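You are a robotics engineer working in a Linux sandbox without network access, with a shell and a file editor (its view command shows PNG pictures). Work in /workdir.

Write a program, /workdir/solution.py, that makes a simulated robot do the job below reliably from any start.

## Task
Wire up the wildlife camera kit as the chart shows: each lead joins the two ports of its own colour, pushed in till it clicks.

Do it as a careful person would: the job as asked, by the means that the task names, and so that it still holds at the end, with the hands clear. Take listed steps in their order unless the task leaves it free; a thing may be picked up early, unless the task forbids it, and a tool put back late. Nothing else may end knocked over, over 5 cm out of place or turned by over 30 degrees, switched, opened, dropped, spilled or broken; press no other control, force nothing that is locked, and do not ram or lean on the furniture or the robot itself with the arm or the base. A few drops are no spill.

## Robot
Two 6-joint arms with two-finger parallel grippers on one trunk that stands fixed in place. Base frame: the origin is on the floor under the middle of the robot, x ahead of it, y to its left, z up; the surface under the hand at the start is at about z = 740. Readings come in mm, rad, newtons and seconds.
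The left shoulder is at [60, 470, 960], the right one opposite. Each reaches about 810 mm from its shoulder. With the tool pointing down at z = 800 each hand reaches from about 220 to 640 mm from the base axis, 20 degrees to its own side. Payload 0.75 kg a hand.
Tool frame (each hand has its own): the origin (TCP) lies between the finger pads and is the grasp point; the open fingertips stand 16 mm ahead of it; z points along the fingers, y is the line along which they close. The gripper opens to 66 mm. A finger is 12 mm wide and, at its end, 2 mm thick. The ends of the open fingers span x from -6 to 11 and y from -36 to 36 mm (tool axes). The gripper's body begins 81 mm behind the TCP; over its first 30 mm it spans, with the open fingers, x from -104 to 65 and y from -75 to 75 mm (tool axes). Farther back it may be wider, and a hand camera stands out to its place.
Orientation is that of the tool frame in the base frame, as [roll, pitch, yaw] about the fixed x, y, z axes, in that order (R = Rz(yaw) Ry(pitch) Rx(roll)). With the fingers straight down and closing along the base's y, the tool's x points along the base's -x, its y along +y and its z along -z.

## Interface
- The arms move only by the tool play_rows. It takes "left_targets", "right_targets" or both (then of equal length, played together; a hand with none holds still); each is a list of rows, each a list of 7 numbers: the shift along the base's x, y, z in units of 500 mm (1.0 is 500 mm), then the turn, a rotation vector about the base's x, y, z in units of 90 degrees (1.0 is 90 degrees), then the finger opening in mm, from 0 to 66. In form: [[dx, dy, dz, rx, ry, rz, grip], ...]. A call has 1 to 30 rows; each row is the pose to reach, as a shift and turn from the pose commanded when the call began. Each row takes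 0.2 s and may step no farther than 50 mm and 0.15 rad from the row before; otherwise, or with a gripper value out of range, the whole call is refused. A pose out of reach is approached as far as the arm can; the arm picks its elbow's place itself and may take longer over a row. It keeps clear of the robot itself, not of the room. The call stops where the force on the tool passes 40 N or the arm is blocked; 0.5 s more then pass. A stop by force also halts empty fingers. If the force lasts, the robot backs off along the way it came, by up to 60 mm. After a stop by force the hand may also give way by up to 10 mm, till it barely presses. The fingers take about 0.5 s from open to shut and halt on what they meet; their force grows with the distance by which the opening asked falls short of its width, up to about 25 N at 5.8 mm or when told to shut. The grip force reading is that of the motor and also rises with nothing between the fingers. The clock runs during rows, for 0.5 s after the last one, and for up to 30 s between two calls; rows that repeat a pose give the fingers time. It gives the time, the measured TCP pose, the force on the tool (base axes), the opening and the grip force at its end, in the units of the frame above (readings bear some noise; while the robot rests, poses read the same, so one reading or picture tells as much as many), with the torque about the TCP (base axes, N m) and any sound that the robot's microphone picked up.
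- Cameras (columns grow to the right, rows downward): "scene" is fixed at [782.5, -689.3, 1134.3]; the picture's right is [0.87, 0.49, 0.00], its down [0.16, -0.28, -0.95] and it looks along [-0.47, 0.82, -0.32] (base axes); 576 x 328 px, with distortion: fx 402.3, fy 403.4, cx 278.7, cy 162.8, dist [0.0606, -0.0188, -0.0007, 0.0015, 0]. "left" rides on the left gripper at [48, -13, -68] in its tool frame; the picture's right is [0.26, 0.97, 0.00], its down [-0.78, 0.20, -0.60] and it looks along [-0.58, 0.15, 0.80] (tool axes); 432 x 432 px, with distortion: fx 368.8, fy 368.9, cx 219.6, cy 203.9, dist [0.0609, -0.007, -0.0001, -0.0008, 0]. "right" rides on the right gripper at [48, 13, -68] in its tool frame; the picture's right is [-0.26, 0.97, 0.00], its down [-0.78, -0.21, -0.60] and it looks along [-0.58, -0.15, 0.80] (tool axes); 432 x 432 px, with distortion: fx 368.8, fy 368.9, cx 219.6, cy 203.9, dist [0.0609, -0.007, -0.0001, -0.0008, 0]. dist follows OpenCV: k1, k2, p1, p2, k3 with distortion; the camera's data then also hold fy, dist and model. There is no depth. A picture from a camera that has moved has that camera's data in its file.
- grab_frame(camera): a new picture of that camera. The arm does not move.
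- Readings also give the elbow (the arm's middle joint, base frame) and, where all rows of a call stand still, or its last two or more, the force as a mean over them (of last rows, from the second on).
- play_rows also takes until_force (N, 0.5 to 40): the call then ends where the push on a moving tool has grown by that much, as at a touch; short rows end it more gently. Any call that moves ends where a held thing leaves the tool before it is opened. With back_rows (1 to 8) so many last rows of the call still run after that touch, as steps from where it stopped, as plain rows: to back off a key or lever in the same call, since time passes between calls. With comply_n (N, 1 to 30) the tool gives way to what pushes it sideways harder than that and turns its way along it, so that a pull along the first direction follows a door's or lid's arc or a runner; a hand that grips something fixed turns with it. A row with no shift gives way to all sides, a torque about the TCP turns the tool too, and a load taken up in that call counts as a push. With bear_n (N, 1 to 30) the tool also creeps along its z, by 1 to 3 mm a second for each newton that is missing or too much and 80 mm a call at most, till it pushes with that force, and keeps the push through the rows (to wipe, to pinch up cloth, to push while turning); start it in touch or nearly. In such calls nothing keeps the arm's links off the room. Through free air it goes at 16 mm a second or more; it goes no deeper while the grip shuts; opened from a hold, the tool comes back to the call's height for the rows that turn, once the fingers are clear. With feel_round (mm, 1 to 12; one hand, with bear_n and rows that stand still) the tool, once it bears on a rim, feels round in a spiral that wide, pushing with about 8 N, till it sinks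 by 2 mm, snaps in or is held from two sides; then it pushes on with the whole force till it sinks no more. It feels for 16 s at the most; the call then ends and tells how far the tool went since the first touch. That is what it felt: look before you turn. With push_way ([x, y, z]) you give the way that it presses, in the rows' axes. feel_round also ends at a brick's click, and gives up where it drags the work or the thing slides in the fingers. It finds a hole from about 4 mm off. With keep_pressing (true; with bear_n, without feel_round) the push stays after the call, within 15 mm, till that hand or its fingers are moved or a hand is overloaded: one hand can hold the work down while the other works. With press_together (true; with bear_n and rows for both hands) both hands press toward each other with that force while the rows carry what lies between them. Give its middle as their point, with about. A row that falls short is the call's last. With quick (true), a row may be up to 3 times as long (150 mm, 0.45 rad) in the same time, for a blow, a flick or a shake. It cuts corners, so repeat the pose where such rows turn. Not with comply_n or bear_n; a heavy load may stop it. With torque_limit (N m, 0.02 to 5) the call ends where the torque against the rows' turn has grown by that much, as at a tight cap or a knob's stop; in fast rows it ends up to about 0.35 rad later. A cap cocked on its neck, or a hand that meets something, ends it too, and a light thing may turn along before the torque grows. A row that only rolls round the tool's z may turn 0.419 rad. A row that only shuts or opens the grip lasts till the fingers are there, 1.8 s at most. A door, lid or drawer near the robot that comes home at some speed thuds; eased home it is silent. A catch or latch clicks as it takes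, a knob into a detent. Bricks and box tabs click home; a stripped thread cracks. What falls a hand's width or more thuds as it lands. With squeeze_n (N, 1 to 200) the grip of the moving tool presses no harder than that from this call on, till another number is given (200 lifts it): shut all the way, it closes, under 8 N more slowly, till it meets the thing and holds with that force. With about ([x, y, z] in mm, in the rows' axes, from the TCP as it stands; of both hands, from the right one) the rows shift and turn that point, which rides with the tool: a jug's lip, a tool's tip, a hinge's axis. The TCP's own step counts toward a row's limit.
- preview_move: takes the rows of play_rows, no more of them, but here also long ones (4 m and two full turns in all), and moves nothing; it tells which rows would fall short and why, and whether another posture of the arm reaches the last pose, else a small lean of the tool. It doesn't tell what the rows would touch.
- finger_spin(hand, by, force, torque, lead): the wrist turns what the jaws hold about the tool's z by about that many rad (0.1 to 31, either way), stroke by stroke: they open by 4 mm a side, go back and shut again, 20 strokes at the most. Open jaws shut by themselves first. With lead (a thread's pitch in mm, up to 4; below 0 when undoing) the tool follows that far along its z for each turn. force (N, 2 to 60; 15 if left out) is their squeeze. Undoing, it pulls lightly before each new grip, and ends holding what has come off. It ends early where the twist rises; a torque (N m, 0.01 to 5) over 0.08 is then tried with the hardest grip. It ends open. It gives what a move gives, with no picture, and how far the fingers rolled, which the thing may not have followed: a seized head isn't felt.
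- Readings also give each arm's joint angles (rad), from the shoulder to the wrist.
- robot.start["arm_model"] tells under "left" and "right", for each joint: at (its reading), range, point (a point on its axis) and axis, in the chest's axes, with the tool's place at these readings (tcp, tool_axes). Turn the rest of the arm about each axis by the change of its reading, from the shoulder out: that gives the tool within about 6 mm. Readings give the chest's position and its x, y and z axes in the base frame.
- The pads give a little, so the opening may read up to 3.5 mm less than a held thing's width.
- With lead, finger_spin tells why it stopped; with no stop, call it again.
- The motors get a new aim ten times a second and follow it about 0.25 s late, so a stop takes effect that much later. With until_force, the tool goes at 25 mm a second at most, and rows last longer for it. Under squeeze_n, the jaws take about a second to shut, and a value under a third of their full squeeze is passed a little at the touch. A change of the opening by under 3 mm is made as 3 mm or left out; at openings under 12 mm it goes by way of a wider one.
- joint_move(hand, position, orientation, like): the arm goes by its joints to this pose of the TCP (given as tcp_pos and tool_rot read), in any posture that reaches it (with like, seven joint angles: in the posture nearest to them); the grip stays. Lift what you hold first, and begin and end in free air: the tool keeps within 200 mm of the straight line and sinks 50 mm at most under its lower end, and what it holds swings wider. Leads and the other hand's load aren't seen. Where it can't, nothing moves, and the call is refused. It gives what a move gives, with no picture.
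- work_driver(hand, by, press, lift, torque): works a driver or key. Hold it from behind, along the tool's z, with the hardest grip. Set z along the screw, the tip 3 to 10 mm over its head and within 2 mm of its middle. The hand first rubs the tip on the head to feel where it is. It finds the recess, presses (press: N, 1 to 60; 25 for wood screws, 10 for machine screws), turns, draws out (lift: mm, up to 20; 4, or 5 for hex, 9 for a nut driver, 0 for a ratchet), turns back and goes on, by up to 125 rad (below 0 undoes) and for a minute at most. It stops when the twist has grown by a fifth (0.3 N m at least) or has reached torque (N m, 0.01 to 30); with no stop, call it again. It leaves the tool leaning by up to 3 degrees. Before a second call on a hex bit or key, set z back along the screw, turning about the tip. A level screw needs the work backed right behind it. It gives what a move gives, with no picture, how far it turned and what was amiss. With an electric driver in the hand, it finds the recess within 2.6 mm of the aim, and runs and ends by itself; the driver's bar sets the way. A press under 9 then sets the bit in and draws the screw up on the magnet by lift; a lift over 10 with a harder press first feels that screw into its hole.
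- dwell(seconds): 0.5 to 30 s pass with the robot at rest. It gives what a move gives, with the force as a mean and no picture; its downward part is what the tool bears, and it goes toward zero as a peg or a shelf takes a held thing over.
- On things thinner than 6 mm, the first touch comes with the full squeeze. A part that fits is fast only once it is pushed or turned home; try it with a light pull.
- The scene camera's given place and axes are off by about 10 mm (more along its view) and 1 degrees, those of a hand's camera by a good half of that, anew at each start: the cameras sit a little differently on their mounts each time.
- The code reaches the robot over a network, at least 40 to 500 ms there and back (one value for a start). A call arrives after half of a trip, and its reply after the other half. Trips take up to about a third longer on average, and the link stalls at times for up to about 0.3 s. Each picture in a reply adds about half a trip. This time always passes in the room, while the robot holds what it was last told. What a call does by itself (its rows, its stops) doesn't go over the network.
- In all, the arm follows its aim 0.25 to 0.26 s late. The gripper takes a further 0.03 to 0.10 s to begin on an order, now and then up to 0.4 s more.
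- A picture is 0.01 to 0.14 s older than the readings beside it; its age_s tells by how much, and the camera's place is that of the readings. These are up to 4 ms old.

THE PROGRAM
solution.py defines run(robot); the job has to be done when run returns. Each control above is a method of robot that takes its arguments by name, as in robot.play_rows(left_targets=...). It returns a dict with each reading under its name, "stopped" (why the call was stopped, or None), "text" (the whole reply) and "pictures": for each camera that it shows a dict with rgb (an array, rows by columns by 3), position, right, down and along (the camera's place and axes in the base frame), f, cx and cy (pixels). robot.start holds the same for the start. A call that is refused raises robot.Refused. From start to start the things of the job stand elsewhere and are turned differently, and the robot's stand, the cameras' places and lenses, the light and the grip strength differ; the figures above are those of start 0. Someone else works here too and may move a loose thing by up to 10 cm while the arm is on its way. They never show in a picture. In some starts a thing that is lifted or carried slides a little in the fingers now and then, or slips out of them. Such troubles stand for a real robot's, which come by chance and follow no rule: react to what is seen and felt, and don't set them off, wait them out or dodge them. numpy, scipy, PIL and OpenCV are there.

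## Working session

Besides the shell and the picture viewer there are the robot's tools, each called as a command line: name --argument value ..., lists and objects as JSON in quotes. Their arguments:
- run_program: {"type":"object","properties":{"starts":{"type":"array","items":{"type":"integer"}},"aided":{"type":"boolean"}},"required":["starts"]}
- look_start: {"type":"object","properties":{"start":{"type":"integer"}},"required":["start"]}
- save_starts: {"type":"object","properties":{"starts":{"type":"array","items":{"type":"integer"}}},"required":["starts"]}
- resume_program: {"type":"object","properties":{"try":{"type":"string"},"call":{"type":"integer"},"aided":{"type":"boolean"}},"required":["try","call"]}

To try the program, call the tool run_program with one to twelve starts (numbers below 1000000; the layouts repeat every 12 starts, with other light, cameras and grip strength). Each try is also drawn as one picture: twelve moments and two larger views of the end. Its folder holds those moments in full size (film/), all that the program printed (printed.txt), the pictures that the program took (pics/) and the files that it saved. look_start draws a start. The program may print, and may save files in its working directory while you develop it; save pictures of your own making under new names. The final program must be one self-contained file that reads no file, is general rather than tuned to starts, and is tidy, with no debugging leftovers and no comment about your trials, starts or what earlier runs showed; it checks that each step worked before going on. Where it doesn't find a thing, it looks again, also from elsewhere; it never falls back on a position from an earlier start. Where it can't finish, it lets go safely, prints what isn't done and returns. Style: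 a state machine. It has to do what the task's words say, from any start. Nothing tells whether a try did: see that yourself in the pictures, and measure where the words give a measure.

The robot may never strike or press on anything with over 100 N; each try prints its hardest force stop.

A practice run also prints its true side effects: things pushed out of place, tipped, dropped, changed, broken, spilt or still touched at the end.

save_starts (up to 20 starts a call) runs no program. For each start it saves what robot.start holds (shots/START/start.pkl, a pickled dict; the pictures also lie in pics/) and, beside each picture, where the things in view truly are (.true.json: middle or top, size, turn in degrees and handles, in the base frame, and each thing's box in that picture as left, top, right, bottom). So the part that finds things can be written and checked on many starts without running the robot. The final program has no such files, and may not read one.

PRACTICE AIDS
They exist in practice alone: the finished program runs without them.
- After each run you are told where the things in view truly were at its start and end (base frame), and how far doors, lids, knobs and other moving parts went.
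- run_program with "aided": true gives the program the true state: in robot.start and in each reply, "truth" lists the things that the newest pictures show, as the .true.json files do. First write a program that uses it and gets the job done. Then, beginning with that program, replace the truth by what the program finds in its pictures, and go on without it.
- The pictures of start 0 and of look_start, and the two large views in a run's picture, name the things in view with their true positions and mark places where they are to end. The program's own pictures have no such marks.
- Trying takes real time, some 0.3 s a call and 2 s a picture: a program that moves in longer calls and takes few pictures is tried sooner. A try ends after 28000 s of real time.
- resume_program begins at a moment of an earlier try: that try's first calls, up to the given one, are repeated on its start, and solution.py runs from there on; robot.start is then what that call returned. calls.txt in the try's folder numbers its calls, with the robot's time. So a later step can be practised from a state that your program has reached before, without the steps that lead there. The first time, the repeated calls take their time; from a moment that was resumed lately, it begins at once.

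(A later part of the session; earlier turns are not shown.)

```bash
        return q if miss < 0.1 and (q > self.low + spare).all() and (q < self.high - spare).all() else None

    def within_reach(self, pose):
        """The pose, drawn in toward the shoulder as far as it takes to reach it."""
        inward = unit((self.shoulder - pose.p) * [1, 1, 0])
        drawn = (pose.moved(length * inward) for length in range(0, 160, 15))
        return next((near for near in drawn if self.inverse(near) is not None), pose)

    def route(self, q, goal, stride=25.0):
        """Joint angles from q to a pose, on the straight way if the arm can follow it."""
        origin, end = self.pose(q), self.inverse(goal)
        if end is None:
            return None
        # The heading turns that way round which keeps the last joint in its range.
        swing = (end[5] - end[0] + end[3]) - (q[5] - q[0] + q[3])
        swing += wrap(goal.heading - origin.heading - swing)
        lean = turn_of(level(-swing) @ goal.R @ origin.R.T)
        length = max(distance(goal.p, origin.p), 280 * math.hypot(swing, np.linalg.norm(lean)),
                     180 * np.abs(end - q).max(), 1)
        shares = np.linspace(0, 1, math.ceil(length / stride) + 1)[1:]
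        route = [q]
        for t in shares:
            between = Pose(origin.p + t * (goal.p - origin.p), level(t * swing) @ turn(t * lean) @ origin.R)
            route.append(self.inverse(between, route[-1]))
            if route[-1] is None or np.abs(route[-1] - route[-2]).max() > 0.3:
                return [q + share * (end - q) for share in shares]
        return route[1:]

    def lead(self, q, sense):
        """By how much a command must lead each joint against weight and friction."""
        tool, points, axes = self.forward(q)
        masses = ((0.91, points[2]), (0.45, points[4]), (0.85, tool([-8, 0, -95])))
        load = sum(np.cross(at - points[1], -9.81e-3 * mass * UP) @ axes[1] for mass, at in masses)
        sag = np.array([0, -5 - 1.7 * load, -8.5, 0, 0, 0])
        friction = np.array([2.5, 3.5 + 1.4 * abs(load), 7, 2, 2.5, 2.5])
        return (sag + friction * sense) / 1000

    def strain(self, q, point, force):
        """By how much a command must lead each of the soft joints to push at a point."""
        return self.jacobian(q, point)[:3].T @ force / (1000 * JOINT_STIFFNESS)


class Hand:
    """One arm with its gripper and camera. Its poses are calibrated ones, not the readings."""

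    def __init__(self, robot, side):
        self.robot, self.side = robot, side
        self.chain = Chain(robot.start, side)
        self.opening = 66.0
        self.offsets = np.zeros(6)  # true minus read joint angles
        self.mount_error = np.zeros(6)
        self.bloom = 0.25
        self.clicked = False
        self.take(robot.start)
        self.aim = self.read_pose  # the pose last commanded
        self.read_mount = self.read_pose.inverse() @ View(robot.start["pictures"][side]).pose
        self.sense = np.zeros(6)  # the way in which each joint moved last
        self.trims = np.zeros((2, 6))  # what the friction model misses, forward and backward

    def listen(self, reply):
        self.clicked |= any(sound in str(reply.get("heard")) for sound in ("snap", "click"))

    def take(self, reply):
        def read(name):
            return np.array(reply[f"{self.side}_{name}"], float)

        self.read_pose = Pose(read("tcp_pos"), Rotation.from_euler("xyz", read("tool_rot")).as_matrix())
        self.read_q = self.chain.solve(self.read_pose, read("joint angles")[JOINTS])[0]
        self.force, self.width = read("contact_force"), float(read("width"))
        self.listen(reply)

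    @property
    def q(self):
        return self.read_q + self.offsets

    @property
    def pose(self):
        return self.chain.pose(self.q)

    @property
    def mount(self):
        return self.read_mount.moved(self.mount_error[:3], self.mount_error[3:])

    def place(self, view):
        """Gives a view of this hand's camera its calibrated pose."""
        view.tool = self.chain.pose(view.read_q + self.offsets)
        view.pose, view.bloom = view.tool @ self.mount, self.bloom

    def look(self):
        reply = self.robot.grab_frame(camera=self.side)
        self.listen(reply)
        view = View(reply["pictures"][self.side])
        self.read_q = self.chain.solve(view.pose @ self.read_mount.inverse(), self.read_q)[0]
        view.hand, view.read_q = self, self.read_q
        self.place(view)
        return view

    def send(self, commands):
        """Commands joint angles, as rows of tool poses; tells why the arm stopped, if it did."""
        aims = [self.aim]
        for command in commands:
            way = aims[-1].way_to(self.chain.pose(command - self.offsets))
            count = math.ceil(max(1, np.linalg.norm(way[:3]) / 48, np.linalg.norm(way[3:]) / 0.14))
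            aims += [aims[-1].moved(t * way[:3], t * way[3:]) for t in np.arange(1, count + 1) / count]
        aims = aims[1:] + aims[-1:]
        return next(filter(None, (self.play(aims[k:k + 30]) for k in range(0, len(aims), 30))), None)

    def play(self, aims):
        rows = [[*(self.aim.way_to(aim) / np.repeat([500, math.pi / 2], 3)).tolist(), float(self.opening)]
                for aim in aims]
        reply = self.robot.play_rows(**{f"{self.side}_targets": rows})
        self.take(reply)
        self.aim = self.read_pose if reply["stopped"] else aims[-1]
        return reply["stopped"]

    def follow(self, route, free=True):
        """Moves along joint angles; in free air it learns by how much each joint trails."""
        last, commands = self.q, []
        for q in route:
            self.sense = np.where(np.abs(q - last) > 0.0012, np.sign(q - last), self.sense)
            commands.append(q + self.chain.lead(q, self.sense) + np.where(self.sense > 0, *self.trims))
            last = q
        stopped = self.send(commands)
        if stopped:
            raise Setback(f"the {self.side} hand was stopped: {stopped}")
        if free:
            trail = np.clip(commands[-1] - self.q - self.chain.lead(last, self.sense), -0.01, 0.01)
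            self.trims += 0.5 * np.array([self.sense > 0, self.sense < 0]) * (trail - self.trims)

    def go(self, goal, free=True):
        route = self.chain.route(self.q, goal)
        if route is None:
            raise Setback(f"the {self.side} hand cannot reach its goal")
        self.follow(route, free)

    def press(self, goal, point, force):
        """Leans toward a pose close by while pushing at a point; tells why it stopped, if it did."""
        q = self.chain.solve(goal, self.q)[0]
        self.sense = np.clip((q - self.q) / 0.002, -1, 1)
        return self.send([q + self.chain.lead(q, self.sense) + self.chain.strain(q, point, force)])

    def relax(self):
        self.press(self.pose, self.pose.p, np.zeros(3))

    def grip(self, opening):
        self.opening = opening
        self.play([self.aim] * 3)

    def swing_to(self, goal):
        """Goes to a pose in free air by its joints, which also makes the commanded pose known."""
        q = self.chain.inverse(goal) - self.offsets
        aim = self.chain.pose(q)
        reply = self.robot.joint_move(hand=self.side, position=aim.p.tolist(),
                                      orientation=Rotation.from_matrix(aim.R).as_euler("xyz").tolist(),
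                                      like=np.insert(q, 2, 0.0).tolist())
        self.take(reply)
        self.aim = self.read_pose if reply["stopped"] else aim


E
python3 - <<'E'
s=open('/workdir/src/40_site.py').read()
s=s.replace('''        self.filled = False
''','''        self.plug = None  # the pose of the plug that is in it, in the port's frame
        self.clicked = False
''')
s=s.replace('''    @property
    def complete(self):
        return all(len(self.ports_of(colour)) == 2 for colour in COLOURS)
''','''    @property
    def row(self):
        return [port for colour in COLOURS for port in self.ports_of(colour)]

    @property
    def complete(self):
        return all(sorted(map(self.in_recorder, self.ports_of(colour))) == [False, True] for colour in COLOURS)

    def in_recorder(self, port):
        return any(0 < distance(port.p, other.p) < 70 for other in self.row)
''')
s=s.replace("view.q + hand.offsets","view.read_q + hand.offsets")
s=s.replace('''                port.p = port.p + part

''','''                port.p = port.p + part
        self.merge_twins()

    def merge_twins(self):
        """A port that was first seen far off its place may have been noted twice."""
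        for port, twin in itertools.combinations(list(self.ports), 2):
            if port.colour == twin.colour and distance(port.p, twin.p) < 35 and {port, twin} <= set(self.ports):
                port.sightings += twin.sightings
                self.ports.remove(twin)
                for view in self.views:
                    view.rings = [(port if seen is twin else seen, edges) for seen, edges in view.rings]

''')
s=s.replace("np.linalg.norm(b - a) > 200","distance(a, b) > 200").replace("np.linalg.norm(p.p - middle) < 70","distance(p.p, middle) < 70")
open('/workdir/src/40_site.py','w').write(s)
E
cat > /workdir/src/50_room.py <<'E'
# --------------------------------------------------------------------------------- clearance

PLATE_X, PLATE_Z = 175.5, 836.0  # front edge and top of the plate that carries the arms
CARRY_Z = TABLE_Z + 75.0  # a TCP this high is clear of the leads, also of those plugged in

# The slabs of each device, about its port: from depth, height to depth, height; width, thickness.
DEVICES = {"yellow": [(0, 32, 60, 32, 76, 64), (1, 72, 72, 110, 112, 5)],
           "red": [(0, 36.5, 85, 36.5, 66, 73)],
           "blue": [(0, 31, 60, 31, 76, 62), (22, 62, 62, 111, 100, 10)],
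           "green": [(0, 60, 60, 60, 76, 120), (-10, 121, 70, 121, 86, 6)]}
RECORDER_SLAB = (0, 33, 120, 33, 54, 66)
UNKNOWN_ROW_SLAB = (-20, 65, 140, 65, 2000, 130)
CHART_SLAB = (130, 135, 500, 135, 2000, 270)


def loft(*sections):
    """Points on the skin between cross sections (z, least x, most x, least y, most y)."""
    def spaced(first, last):
        return np.linspace(first, last, math.ceil(np.abs(np.subtract(last, first)).max() / 10) + 1)

    return np.concatenate([part for a, b in zip(sections, sections[1:]) for z, x0, x1, y0, y1 in spaced(a, b)
                           for part in (grid(spaced(x0, x1), (y0, y1), [z]), grid((x0, x1), spaced(y0, y1), [z]))])


@functools.lru_cache(maxsize=None)
def hand_points(side, opening):
    """Points on the fingers, their rail, the cameras and the wrist, in the tool frame."""
    finger = loft((16, -1.3, 8.6, 0, 2), (-40, -22, 21, 0, 25), (-52, -28, 25, 0, 27), (-76, -22, 19, 0, 27))
    finger += [0, max(opening, 2 * BODY[1]) / 2, 0]
    camera = (-22, -4) if side == "left" else (4, 22)
    return np.concatenate([finger, finger * [1, -1, 1],
                           loft((-77, -27, 17, -75, 75), (-102, -27, 17, -75, 75)),
                           loft((-66, 43, 60, *camera), (-86, 43, 60, *camera)),
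                           loft((-88, -42, -27, -20, 20), (-95, -104, -27, -22, 22), (-140, -104, -35, -22, 22)),
                           loft((-102, -35, 35, -35, 35), (-HAND_LENGTH, -35, 35, -35, 35))[::3]])


def plate_gap(points):
    beyond = np.column_stack([points[:, 0] - PLATE_X, points[:, 2] - PLATE_Z])
    return np.min(np.linalg.norm(np.maximum(beyond, 0), axis=1) + np.minimum(beyond.max(1), 0))


class Room:
    """What a hand must keep clear of, and the ways around it."""

    def __init__(self, site, busy_port=None):
        self.site, self.boxes = site, []
        self.add_slab(site.frame, *CHART_SLAB)
        if not site.complete:
            self.add_slab(site.frame, *UNKNOWN_ROW_SLAB)
        for port in site.row:
            for slab in [RECORDER_SLAB] if site.in_recorder(port) else DEVICES[port.colour]:
                self.add_slab(site.pose_of(port).at_height(TABLE_Z), *slab)
            if port.plug and port is not busy_port:
                self.boxes.append((site.pose_of(port) @ port.plug.stepped([-5, 0, 0]), BODY + [5, 0, 0]))

    def add_slab(self, frame, x0, z0, x1, z1, width, thickness):
        pose = frame.stepped([(x0 + x1) / 2, 0, (z0 + z1) / 2], [0, -math.atan2(z1 - z0, x1 - x0), 0])
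        self.boxes.append((pose, np.array([math.hypot(x1 - x0, z1 - z0), width, thickness]) / 2))

    def gap(self, points):
        """The least distance of points from the devices, the chart and the plate."""
        least, middle = plate_gap(points), points.mean(0)
        radius = distance(points, middle).max()
        for pose, half in self.boxes:
            if np.linalg.norm(np.maximum(np.abs(pose.local(middle)) - half, 0)) - radius < min(least, 40):
                beyond = np.abs(pose.local(points)) - half
                gaps = np.linalg.norm(np.maximum(beyond, 0), axis=1) + np.minimum(beyond.max(1), 0)
                least = min(least, gaps.min())
        return least

    def margin(self, hand, q, opening, load=np.zeros((0, 3))):
        """How much room a hand has, with points of its load, at these joint angles."""
        own = hand_points(hand.side, round(opening))
        points = hand.chain.pose(q)(np.concatenate([own, load]))
        # The robot refuses poses that by its own readings would touch the plate.
        as_read = plate_gap(hand.chain.pose(q - hand.offsets)(own)) + 2
        return min(self.gap(points), as_read, points[:, 2].min() - TABLE_Z + 15)

    def margin_at(self, hand, tool, opening, load=np.zeros((0, 3))):
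        """The same for a pose; nothing if the arm does not reach it with something to spare."""
        q = hand.chain.inverse(tool, spare=0.08)
        return -math.inf if q is None else self.margin(hand, q, opening, load)

    def clearing(self, pose):
        """The pose, moved level to the open part of the table."""
        inward = self.site.frame.R[:, 0]
        for _ in range(8):
            pose = pose.moved(-max(0, self.site.frame.local(pose.p)[0] + 100) * inward)
            pose = pose.moved([max(0, PLATE_X + 110 - pose.p[0]), 0, 0])
        return pose

    def ways(self, now, goal):
        """Lists of poses that lead to a goal, the plainest first."""
        if min(now.p[2], goal.p[2]) > CARRY_Z - 5 or distance(now.p[:2], goal.p[:2]) < 30:
            yield [goal]
        for height in CARRY_Z + np.array([0, 45, 95, 150]):
            up, over = (pose.at_height(max(height, pose.p[2])) for pose in (now, goal))
            yield [up, over, goal]
            yield [up, self.clearing(up), self.clearing(over), over, goal]
            yield [self.clearing(up), self.clearing(over), goal]

    def route(self, hand, goal, load=np.zeros((0, 3))):
        """Joint angles along the first way to a goal that is clear, or else the clearest."""
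        best_lack, best = math.inf, None
        for *vias, _ in self.ways(hand.pose, goal):
            route = [hand.q]
            for pose in [*map(hand.chain.within_reach, vias), goal]:
                leg = hand.chain.route(route[-1], pose, 25 if len(load) else 36)
                if leg is None:
                    break
                route += leg + leg[-1:] if np.abs(leg[-1] - route[-1]).max() > 0.004 else []
            else:
                lack = self.lack(hand, np.array(route), load)
                if lack < best_lack:
                    best_lack, best = lack, route
                if lack <= 0:
                    break
        if best_lack > 10:
            raise Setback(f"the {hand.side} hand finds no clear way")
        return best

    def lack(self, hand, route, load):
        """By how much a route is too tight; near its ends it may be as tight as they are."""
        steps = np.concatenate([np.linspace(a, b, 2, endpoint=False) for a, b in zip(route, route[1:])]
                               + [route[-1:]])
        opening = max(hand.opening, hand.width)
        margins = np.array([self.margin(hand, q, opening, load) for q in steps])
        places = np.array([hand.chain.pose(q).p for q in steps])
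        wanted = np.minimum(*(margins[end] - 1.5 + 0.12 * distance(places, places[end]) for end in (0, -1)))
        return np.max(np.minimum(wanted, 18) - margins)

    def viewpoint(self, hand, aim, length, postures):
        """The first pose, out of (heading, tilt) pairs, from which a hand can look at a point."""
        for heading, tilt in postures:
            camera = Pose(R=tool_axes(heading, tilt)) @ hand.mount
            tool = Pose(aim - camera([0, 0, length]), tool_axes(heading, tilt))
            sight = np.linspace(aim, tool(hand.mount.p), 20)
            if plate_gap(sight) > 20 and self.margin_at(hand, tool, 66) > 25:
                return tool
        return None


E
cat > /workdir/src/55_plans.py <<'E'
# ---------------------------------------------------------------------------------- planning

PAD = np.array([3.0, 0.0, 9.0])  # where the fingers bear on a plug, in the tool frame
TIP_HEIGHT = 3.5  # of the fingertips over the underside of a plug
GRASP_OPENING = 25.0
HOVER = 42.0
LEAST_MARGIN = 2.0
TAIL = grid((-25, -33), (-3, 3), [0])  # the boot and the stiff end of the cable

# Ways of holding a plug: the fingers' tilt, their place along the body, and what that costs.
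GRIPS = sorted(((math.radians(tilt), along, cost + 0.06 * abs(along + 3))
                for tilt, cost in ((20, 0), (10, 0.4), (30, 0.4), (0, 0.9))
                for along in (-3, -8, 3, 9)), key=lambda grip: grip[2])
# Ways of entering a port: the roll about the pin, the slant of the first touch, and the cost.
ENTRIES = sorted(((math.radians(roll), math.radians(slant), 0.04 * abs(roll) + 0.1 * abs(slant))
                  for roll in range(-45, 46, 15) for slant in (0, 15, -15)), key=lambda entry: entry[2])

Entry = namedtuple("Entry", "roll slant cost")
Pick = namedtuple("Pick", "hand plug grip port cost")
Tow = namedtuple("Tow", "hand pinch drop place")


def grip_pose(tilt, along, roll=0.0):
    """The tool in the frame of a plug that it grips."""
    R = turn([roll, 0, 0]) @ tool_axes(0, tilt)
    tips = grid((-1.3, 8.6), (-GRASP_OPENING / 2, GRASP_OPENING / 2), [16]) @ R.T
    pad = R @ PAD
    return Pose([along - pad[0], -pad[1], TIP_HEIGHT - 6 * abs(roll) - BODY[2] - tips[:, 2].min()], R)


def hover_pose(tool, height=HOVER):
    return tool.stepped([0, 0, -height])


def entering(colour, depth, roll, slant=0.0):
    """A plug in its port's frame, with the tip that deep; a slant fades as the pin goes in."""
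    slant *= np.clip(1 - depth / (0.35 * PIN[colour]), 0, 1)
    return Pose(R=level(slant)).stepped([depth - BODY[0] - PIN[colour], 0, 0], [roll, 0, 0])


def holding_depth(colour):
    """From this depth on a plug stays in its port without the hand."""
    return 0.55 * PIN[colour]


def tightness(margin):
    return math.inf if margin < LEAST_MARGIN else max(0.0, 20 / (margin + 1) - 1.25)


class Planner:
    """Chooses hands, grips and postures that reach and keep clear."""

    def __init__(self, site, hands):
        self.site, self.hands = site, hands
        self.room = Room(site)
        self.known_entries = {}

    def stroke(self, room, hand, port, held, depths, roll, slant=0.0):
        """The margins of a hand at these depths of its plug, up to the first that is too tight."""
        margins = []
        for depth in depths:
            tool = self.site.pose_of(port) @ entering(port.colour, depth, roll, slant) @ held.inverse()
            margins.append(room.margin_at(hand, tool, 0, held(TAIL)))
            if margins[-1] < LEAST_MARGIN:
                break
        return margins

    def entry(self, hand, port, held):
        """The best way into a port for a plug held like this, or None."""
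        best, pin = Entry(0, 0, math.inf), PIN[port.colour]
        for roll, slant, cost in ENTRIES:
            if cost >= best.cost:
                break
            depths = (-5, 0.35 * pin, holding_depth(port.colour) + 1, pin)
            margins = self.stroke(self.room, hand, port, held, depths, roll, slant)
            # Where the hand has no room to push the plug home, it takes a second grip.
            cost += min(tightness(min(margins)), tightness(min(margins[:3])) + 4)
            if cost < best.cost:
                best = Entry(roll, slant, cost)
        return best if best.cost < math.inf else None

    def grasp_cost(self, room, hand, tool):
        margin = room.margin_at(hand, tool, GRASP_OPENING)
        if margin >= LEAST_MARGIN:
            margin = min(margin, room.margin_at(hand, hover_pose(tool), GRASP_OPENING))
        return tightness(margin - 1)

    def pick(self, plug, port, limit=math.inf):
        """The best way to take a lying plug to a port, or None."""
        best = Pick(None, plug, None, port, limit)
        for (tilt, along, cost), hand in itertools.product(GRIPS, self.hands):
            if cost >= best.cost:
                break
            grasp_cost, grip = math.inf, None
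            for roll in np.radians((0, 8, -8, 16, -16)):
                extra = 6 * abs(roll)
                if extra < min(grasp_cost, best.cost - cost):
                    extra += self.grasp_cost(self.room, hand, plug @ grip_pose(tilt, along, roll))
                    if extra < grasp_cost:
                        grasp_cost, grip = extra, grip_pose(tilt, along, roll)
            if cost + grasp_cost >= best.cost:
                continue
            key = (hand, port, tilt, along)
            if key not in self.known_entries:
                self.known_entries[key] = self.entry(hand, port, grip_pose(tilt, along).inverse())
            entry = self.known_entries[key]
            if entry and cost + grasp_cost + entry.cost < best.cost:
                best = Pick(hand, plug, grip, port, cost + grasp_cost + entry.cost)
        return best if best.hand else None

    def regrip(self, port):
        """The best way to take hold of a plug that is part way in, or None."""
        room, pin, picks = Room(self.site, port), PIN[port.colour], []
        depth = port.plug([BODY[0] + pin, 0, 0])[0]
        depths = np.linspace(min(depth, pin), pin, 5)
        own_roll = math.atan2(port.plug.R[2, 1], port.plug.R[2, 2])
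        for quarter, (tilt, along, cost), hand in itertools.product((0, 1, -1), GRIPS, self.hands):
            roll, grip = own_roll + quarter * math.pi / 2, grip_pose(tilt, along)
            plug = self.site.pose_of(port) @ entering(port.colour, depth, roll)
            cost += abs(roll) + self.grasp_cost(room, hand, plug @ grip) if abs(roll) < 1 else math.inf
            if cost < math.inf:
                margins = self.stroke(room, hand, port, grip.inverse(), depths, roll)
                clear = [margin for margin in margins if margin >= LEAST_MARGIN]
                if len(clear) > 1:
                    cost += tightness(min(clear)) + 6 * (len(depths) - len(clear))
                    picks.append(Pick(hand, plug, grip, port, cost))
        return min(picks, key=lambda pick: pick.cost, default=None)

    def places(self, port, end):
        """Poses on the table to which the end of a lead could be drawn, the best first."""
        anchors = [other for other in self.site.ports_of(port.colour) if other.plug]
        front, places = self.site.pose_of(port).at_height(LYING_Z), []
        for x, y in itertools.product((-90, -130, -170), range(-300, 301, 50)):
            spot = front([x, y, 0])
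            taut = any(distance(spot, anchor.p) > SPAN[port.colour] - 110 for anchor in anchors)
            if spot[0] > PLATE_X + 85 and distance(spot, end) > 50 and not taut:
                place = Pose(spot, level(math.atan2(*(end - spot)[1::-1])))
                pick = self.pick(place, port, self.least_cost(port) + 2)
                if pick:
                    places.append((pick.cost + (distance(spot, end) + abs(y) + abs(x + 130)) / 200, place))
        return [place for _, place in sorted(places, key=lambda pair: pair[0])]

    def least_cost(self, port):
        """What plugging into a port costs with the best grip for it."""
        best = math.inf
        for (tilt, along, cost), hand in itertools.product(GRIPS, self.hands):
            key = (hand, port, tilt, along)
            if cost < best and key not in self.known_entries:
                self.known_entries[key] = self.entry(hand, port, grip_pose(tilt, along).inverse())
            if self.known_entries.get(key):
                best = min(best, cost + self.known_entries[key].cost)
        return best

    def tow(self, port, end, cable):
        """A way to draw the end of a lead to a better place by pinching its cable, or None."""
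        places = self.places(port, end)
        holds = [Pose(R=level(half) @ turn([roll, 0, 0]) @ tool_axes(0, tilt)).stepped([-3.6, 0, -16])
                 for tilt, roll in ((0, 0), (0.3, 0), (0, 0.25), (0, -0.25), (0.55, 0), (-0.3, 0))
                 for half in (0, math.pi)]
        for piece in sorted(cable, key=lambda piece: distance(piece.p, end)):
            length = distance(piece.p, end)
            if length < 38:
                continue
            if piece.local(end)[0] < 0:
                piece = piece.stepped([0, 0, 0], [0, 0, math.pi])
            for hold, hand in itertools.product(holds, self.hands):
                if self.grasp_cost(self.room, hand, piece @ hold) > 1.5:
                    continue
                for place in places[:12]:
                    drop = place.stepped([-length, 0, CABLE_Z - LYING_Z]) @ hold
                    if (-205 < self.site.frame.local(drop.p)[0] < -40
                            and self.grasp_cost(self.room, hand, drop) < 1.5):
                        return Tow(hand, piece @ hold, drop, place)
        return None


E
cat > /workdir/src/60_job.py <<'E'
# ----------------------------------------------------------------------------------- the job

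TRIES_PER_LEAD = 16
MOST_PUSH = 31.0  # N
# Where the tip is aimed, across and up from the middle of the hole, one try after the other.
AIMS = ((0, 0), (0, 0), (0, 1.3), (0, -1.3), (1.2, 0), (-1.2, 0), (0, 2.5), (0, -2.5))


class Job:
    """The state machine. Each state is a method that returns the next one."""

    def __init__(self, robot):
        self.robot = robot
        self.hands = [Hand(robot, side) for side in SIDES]
        self.site = self.room = None
        self.hand = None  # the hand at work; the other one rests
        self.colour = self.port = None  # the lead and the port at work
        self.held = None  # the pose of the plug in that hand, in the tool frame
        self.plugs = {colour: [] for colour in COLOURS}  # loose plugs as last seen
        self.hints = {colour: [] for colour in COLOURS}  # where lost plugs are likely to be
        self.tries = dict.fromkeys(COLOURS, 0)
        self.misses = 0  # failed grasps in a row
        self.inspections = 0

    def work(self):
        state = self.find_row
        while state:
            try:
                state = state()
            except (Setback, self.robot.Refused) as trouble:
                print(f"{state.__name__}: {trouble}")
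                state = self.recover if self.colour and state != self.recover else self.park

    # ---- moving and looking

    def rest_pose(self, hand):
        return Pose([260, math.copysign(450, hand.chain.shoulder[1]), 1050], tool_axes(0, 0))

    def use(self, hand):
        """Makes room for one hand by taking the other to its rest."""
        if self.hand and self.hand is not hand:
            self.hand.follow(self.room.route(self.hand, self.rest_pose(self.hand)))
            self.hand.swing_to(self.rest_pose(self.hand))
        self.hand = hand

    def travel(self, hand, goal, opening):
        self.use(hand)
        if abs(opening - hand.opening) > 1:
            # The fingers open only where there is room for it.
            if self.room.margin(hand, hand.q, opening) < 10:
                hand.follow(self.room.route(hand, hand.chain.within_reach(
                    self.room.clearing(hand.pose.at_height(max(hand.pose.p[2], CARRY_Z + 45))))))
            hand.opening = opening
        hand.follow(self.room.route(hand, goal))

    def carry_to(self, goal):
        points = np.concatenate([plug_points(self.colour), TAIL])
        self.hand.follow(self.room.route(self.hand, goal, self.held(points)))

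    def look_at(self, aim, length, postures):
        """A view of a point, by the hand at work if it can; None if neither can."""
        for hand in sorted(self.hands, key=lambda h: distance(h.chain.shoulder, aim) - 150 * (h is self.hand)):
            tool = self.room.viewpoint(hand, aim, length, postures)
            if tool:
                self.travel(hand, tool, 66)
                return hand.look()
        return None

    def scan(self, aim):
        """Looks down at a place on the table and notes the loose plugs there."""
        aim = np.array([max(aim[0], PLATE_X + 70), aim[1], TABLE_Z])
        view = self.look_at(aim, 320, [(self.site.yaw + swing, tilt) for tilt in (-0.35, -0.15, 0.05, 0.3)
                                       for swing in (0, 0.6, -0.6, 1.2, -1.2)])
        for colour in COLOURS if view else ():
            found = [fit.pose for fit in find_plugs(view, colour, lambda spot: self.is_loose(view, spot))]
            hidden = cv2.dilate(sum(finger_shadows(view, view.hand.width)), np.ones((61, 61)))
            for plug in self.plugs[colour]:
                pixel = view.project([plug.p])
                in_sight = view.shows(pixel, 40).all() and not sample(hidden, pixel).any()
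                if not in_sight and all(distance(plug.p, new.p) > 25 for new in found):
                    found.append(plug)
            self.plugs[colour] = found[:len(self.open_ports(colour))]
        return view

    def is_loose(self, view, spot):
        """Whether something seen at this spot lies on the table, rather than being in a port."""
        raised = view.at_height(view.project(spot), PORT_Z - 5)
        stubs = [self.site.pose_of(port)(port.plug([-20, 0, 0])) for port in self.site.row if port.plug]
        return (-260 < self.site.frame.local(spot)[0] < -6 and spot[0] > PLATE_X
                and all(distance(raised, stub) > 30 for stub in stubs))

    def table_spots(self, near):
        """Places from which to search the table, the nearest to a point first."""
        middle = self.site.frame.local(np.mean([port.p for port in self.site.row], 0))[1]
        spots = self.site.frame(grid([-125], middle + np.arange(-320, 321, 160), [0]))
        return sorted(spots, key=lambda spot: distance(spot, near))

    def open_ports(self, colour):
        return [port for port in self.site.ports_of(colour) if not port.plug]

    def lose_track(self, hints=()):
        """The lead at work has been moved, so its loose plugs have to be found anew."""
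        self.hints[self.colour] = [*hints, *(plug.p for plug in self.plugs[self.colour])]
        self.plugs[self.colour] = []

    def grasp(self, pick, sigmas):
        """Closes a hand on a plug, looking at it again on the way down."""
        hand, plug = pick.hand, pick.plug
        self.travel(hand, hover_pose(plug @ pick.grip), GRASP_OPENING + 5)
        for reach, height in ((21, 14), (6, 5), (3, 0), (3, None)):
            view, steps = hand.look(), np.linspace(-reach, reach, 15)
            fit = track_plug(view, self.colour, plug, grid(steps, steps, [0]),
                             grid([0], [0], np.linspace(-reach, reach, 7) / 50), sigmas,
                             sum(finger_shadows(view, hand.width)))
            if fit is None:
                raise Setback(f"the {self.colour} plug is not where it was seen")
            plug = fit.pose
            if height is not None:
                hand.opening = GRASP_OPENING
                if self.room.margin_at(hand, plug @ pick.grip, hand.opening) < 0:
                    raise Setback(f"there is no room to grasp the {self.colour} plug")
                hand.go(hover_pose(plug @ pick.grip, height), free=height > 0)
        held = view.tool.inverse() @ plug
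        if abs(held.p[1]) > 4.5 or distance(held.p, pick.grip.inverse().p) > 6:
            raise Setback(f"the fingers did not get round the {self.colour} plug")
        hand.grip(0)
        # The pads centre the body and set it square between them.
        self.held = Pose(held.p * [1, 0, 1], turn([0, math.atan2(-held.R[2, 0], held.R[0, 0]), 0]))
        self.check_width()

    def check_width(self):
        if not 11 < self.hand.width < 16.2:
            raise Setback(f"the {self.colour} plug is not squarely in the fingers")

    def check_hold(self):
        """Looks at the plug in the hand, which may have slid; gives the view."""
        self.check_width()
        view = self.hand.look()
        hidden = finger_shadows(view, 2 * BODY[1])[0]
        for reach, sigmas in ((0.5, (0.5, 0.3, 0.5, 0.01, 0.015, 0.008)), (12, (6, 0.3, 4, 0.01, 0.2, 0.008))):
            steps = np.linspace(-reach, reach, 13)
            fit = track_plug(view, self.colour, view.tool @ self.held, grid(steps, [0], steps),
                             grid([0], steps / 24, [0]), sigmas, hidden)
            if fit and (reach > 1 or fit.share > 0.8):
                self.held = view.tool.inverse() @ fit.pose
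                return view
        raise Setback(f"the {self.colour} plug has moved out of sight in the fingers")

    def sight_port(self, sigma):
        """Measures the hole and the plug in the hand in one picture."""
        view = self.check_hold()
        hidden = sum(finger_shadows(view, 2 * BODY[1])) + view.shadow((view.tool @ self.held)(plug_points(self.colour)))
        mouth = track_ring(view, self.colour, self.mouth, sigma, cv2.dilate(hidden, np.ones((7, 7))))
        self.mouth = mouth or self.mouth
        return mouth is not None

    def tool_at(self, depth, across=0.0, up=0.0):
        plug = entering(self.colour, depth, self.entry.roll, self.entry.slant)
        return self.mouth.stepped([0, across, up]) @ plug @ self.held.inverse()

    @property
    def tip(self):
        """The tip of the held plug in the frame of the port."""
        return self.mouth.local((self.hand.pose @ self.held)([BODY[0] + PIN[self.colour], 0, 0]))

    def let_go(self):
        """Opens the fingers and draws them back."""
        hand = self.hand
        hand.relax()
        hand.grip(GRASP_OPENING)
        self.held = None
        ways_out = [hand.pose.stepped([0, 0, -30], [0, 0, 0]).moved(shift)
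                    for shift in (np.zeros(3), -12 * self.site.frame.R[:, 0], 12 * UP, [12, 0, 0])]
        hand.go(max(map(hand.chain.within_reach, ways_out),
                    key=lambda tool: min(12, self.room.margin_at(hand, tool, hand.opening))))

    # ---- states: getting to know the table

    def find_row(self):
        """Looks round from high up till the row of ports is in sight."""
        rings, self.views = [], {hand: [] for hand in self.hands}
        for k, (x, y, heading, tilt) in enumerate((
                (300, 190, -0.6, 0.1), (290, 190, 0.1, 0.0), (260, 250, 0.7, -0.1), (330, 300, -0.9, 0.3),
                (240, 150, 0.0, 0.3), (400, 250, 0.0, 0.3), (380, 380, 0.6, 0.2))):
            for hand, sign in zip(self.hands, (1, -1)):
                hand.swing_to(Pose([x, sign * y, 1000], tool_axes(sign * heading, tilt)))
                self.views[hand].append(hand.look())
                rings += [ring for colour in COLOURS for ring in find_rings(self.views[hand][-1], colour)]
            self.site = Site.from_rings(self.hands, rings)
            if self.site and k > 0:
                break
        for hand in self.hands:
            hand.swing_to(self.rest_pose(hand))
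        if not self.site:
            raise Setback("the ports are not in sight")
        for view in itertools.chain(*self.views.values()):
            self.site.add_view(view)
        self.site.adjust()
        return self.calibrate

    def calibrate(self):
        """Takes both hands along the row, to find every port and the errors of arms and cameras."""
        postures = itertools.cycle(((0.5, 0.45, 210), (-0.5, 0.05, 240), (0.0, 0.3, 170),
                                    (0.6, 0.0, 230), (-0.55, 0.45, 200)))
        for sweep in range(3):
            for hand, sign in zip(self.hands, (1, -1)):
                for side in sign * (np.arange(-540, 541, 90) + 30 * sweep):
                    self.view_row(hand, self.site.frame([0, side, PORT_Z - TABLE_Z]), postures)
                if all(view.hand is not hand for view, _ in self.site.fingers):
                    self.site.add_fingers(self.views[hand])
                self.site.adjust()
            if self.site.complete and len(self.site.fingers) == 2:
                break
        if not self.site.complete:
            raise Setback("not all eight ports are in sight")
        return self.overview

    def view_row(self, hand, aim, postures):
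        site = self.site
        if min(distance(port.p, aim) for port in site.row) > (70 if site.complete else 170):
            return
        swing, tilt, length = next(postures)
        self.room = Room(site)
        tool = self.room.viewpoint(hand, aim, length, [(site.yaw + s, t) for t in (tilt, 0.25, 0.0, 0.5, -0.25)
                                                       for s in (swing, 0, -swing)])
        if tool:
            self.travel(hand, tool, 66)
            self.views[hand].append(hand.look())
            site.add_view(self.views[hand][-1])
            site.adjust(3)

    def overview(self):
        self.room = Room(self.site)
        for spot in self.table_spots(self.site.frame([0, math.copysign(900, self.hand.pose.p[1]), 0])):
            self.scan(spot)
        # The leads nearest to the devices come first, before plugs and cables hang over them.
        self.order = sorted(COLOURS, key=lambda colour: -max(
            (self.site.frame.local(plug.p)[0] for plug in self.plugs[colour]), default=-300))
        return self.choose

    # ---- states: plugging in

    def choose(self):
        """Decides on the next step for the first lead that is not done."""
        todo = [colour for colour in self.order if self.tries[colour] < TRIES_PER_LEAD
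                and not all(port.clicked for port in self.site.ports_of(colour))]
        if not todo:
            return self.inspect
        self.colour = colour = min(todo, key=lambda colour: self.tries[colour] // 8)
        self.tries[colour] += 1
        self.port, self.room, planner = None, Room(self.site), Planner(self.site, self.hands)
        for port in self.site.ports_of(colour):
            if port.plug and not port.clicked:
                self.pick = planner.regrip(port)
                if not self.pick:
                    raise Setback(f"no hand can get at the {colour} plug in its port")
                return self.regrip
        if not self.plugs[colour]:
            self.search()
        ports, picks = self.open_ports(colour), []
        for plug, port in itertools.product(self.plugs[colour], ports):
            pick = planner.pick(plug, port, planner.least_cost(port) + 4)
            if pick:
                crossed = len(ports) == 2 and (self.site.frame.R[:, 1] @ plug.R[:, 0] > 0) != (port is ports[0])
                picks.append((pick.cost - planner.least_cost(port) + 5 * crossed + 0.3 * (pick.hand is not self.hand), pick))
        if not picks or self.misses >= 2:
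            return self.tow
        self.pick = min(picks, key=lambda pair: pair[0])[1]
        return self.take_up

    def search(self):
        """Looks for the loose plugs of the lead at work, first where they are likely to be."""
        ports, hints = self.site.ports_of(self.colour), list(self.hints[self.colour])
        for port in ports:
            if port.plug:
                reach = SPAN[self.colour] - 60
                hints = [port.p + (hint - port.p) * min(1, reach / distance(hint, port.p)) for hint in hints]
        for spot in hints + self.table_spots((hints + [ports[0].p])[0]):
            self.scan(spot)
            if len(self.plugs[self.colour]) == len(self.open_ports(self.colour)):
                break

    def take_up(self):
        self.port = self.pick.port
        self.misses += 1
        self.grasp(self.pick, (8, 8, 2, 0.04, 0.06, 0.2))
        self.plugs[self.colour].remove(self.pick.plug)
        self.lose_track()
        self.hand.go(self.hand.chain.within_reach(hover_pose(self.hand.pose, 30)))
        self.check_hold()
        self.misses = 0
        return self.carry

    def carry(self):
        """Brings the plug before its port, as far out as there is room."""
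        self.entry = Planner(self.site, self.hands).entry(self.hand, self.port, self.held)
        if not self.entry:
            raise Setback(f"held like this, the {self.colour} plug cannot reach its port")
        self.mouth, tail = self.site.pose_of(self.port), self.held(TAIL)
        stands = [self.tool_at(*stand) for stand in ((-20, 0, -3), (-13, 0, -6), (-9, 0, 0),
                                                     (-9, -8, 0), (-9, 8, 0), (-6, 0, 0))]
        stand = max(stands, key=lambda tool: min(10, self.room.margin_at(self.hand, tool, 0, tail)))
        before = self.held
        self.carry_to(stand)
        for shift in ((0, 0, 0), (0, 0, -5), (0, 5, 0), (0, -5, 0)):
            self.hand.go(stand.moved(self.mouth.R @ shift))
            seen = self.sight_port(2.0)
            if np.linalg.norm(before.way_to(self.held) * [1, 1, 1, 50, 50, 50]) > 5:
                return self.carry
            if seen:
                return self.enter
        raise Setback(f"the {self.colour} port is not in sight")

    def enter(self):
        """Creeps up to the hole and tries till the pin is in it."""
        hand, axis = self.hand, self.mouth.R[:, 0]
        for aim in AIMS:
            hand.go(self.tool_at(-6, *aim))
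            hand.go(self.tool_at(-4, *aim))
            self.sight_port(0.8)
            for depth in (-2.5, -1):
                hand.go(self.tool_at(depth, *aim))
            for depth in (1.5, 4):
                hand.go(self.tool_at(depth, *aim), free=False)
            for force in (3, 6, 9):
                if self.tip[0] < 4.5:
                    hand.press(self.tool_at(self.tip[0] + 1.5, *aim), self.mouth.p, force * axis)
            if self.tip[0] > 3.5:
                self.mouth = self.mouth.stepped([0, *self.tip[1:]])
                return self.push
            hand.go(self.tool_at(-6, *self.tip[1:]), free=False)
        raise Setback(f"the {self.colour} pin does not find its hole")

    def push(self):
        """Pushes along the pin, harder while it does not move, till it clicks."""
        hand, pin, force, stalls = self.hand, PIN[self.colour], 2.0, 0
        self.room, hand.clicked = Room(self.site, self.port), False
        while not hand.clicked and stalls < 4:
            depth, across, up = self.tip
            self.port.plug = entering(self.colour, min(depth, pin), self.entry.roll)
            goal = self.tool_at(depth + (4 if force < 6 else 2), across / 2, up / 2)
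            if pin - 3 > depth > holding_depth(self.colour) and self.room.margin_at(hand, goal, 0) < LEAST_MARGIN:
                break
            stopped = hand.press(goal, self.mouth.p, force * self.mouth.R[:, 0])
            self.check_width()
            if self.tip[0] - depth < 1.2:
                at_limit = stopped or force >= MOST_PUSH or np.linalg.norm(hand.force) > 36
                stalls += bool(at_limit)
                force += 0 if at_limit else 2.5
        return self.release

    def release(self):
        port, hand = self.port, self.hand
        hand.relax()
        depth = self.tip[0]
        port.clicked = hand.clicked and depth > PIN[self.colour] - 4
        port.plug = entering(self.colour, PIN[self.colour] if port.clicked else depth, self.entry.roll)
        self.let_go()
        return self.choose

    def regrip(self):
        """Takes a new hold of a plug that is part way in."""
        self.port = port = self.pick.port
        self.room = Room(self.site, port)
        self.grasp(self.pick, (4, 2, 2, 0.06, 0.06, 0.06))
        self.mouth = self.site.pose_of(port)
        self.sight_port(2.0)
        plug = self.mouth.inverse() @ self.hand.pose @ self.held
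        self.entry = Entry(math.atan2(plug.R[2, 1], plug.R[2, 2]), 0.0, 0.0)
        self.mouth = self.mouth.stepped([0, *self.tip[1:]])
        return self.push

    def tow(self):
        """Draws a plug that cannot be taken where it lies to a better place, by its cable."""
        raise Setback("tow")

    # ---- states: troubles and the end

    def recover(self):
        raise Setback("recover")

    def inspect(self):
        return self.park

    def park(self):
        if self.hand:
            self.use(None)
        for colour in COLOURS:
            if not (self.site and self.site.complete and all(p.clicked for p in self.site.ports_of(colour))):
                print(f"Not done: the {colour} lead is not plugged in at both ends.")
        return None


def run(robot):
    Job(robot).work()


E
sed -i 's/v.q=v.hand.chain.solve/v.read_q=v.hand.chain.solve/' /workdir/dev/lib.py; cd /workdir; python3 -c "exec(open('dev/lib.py').read())"
```

```text
(no output)
```

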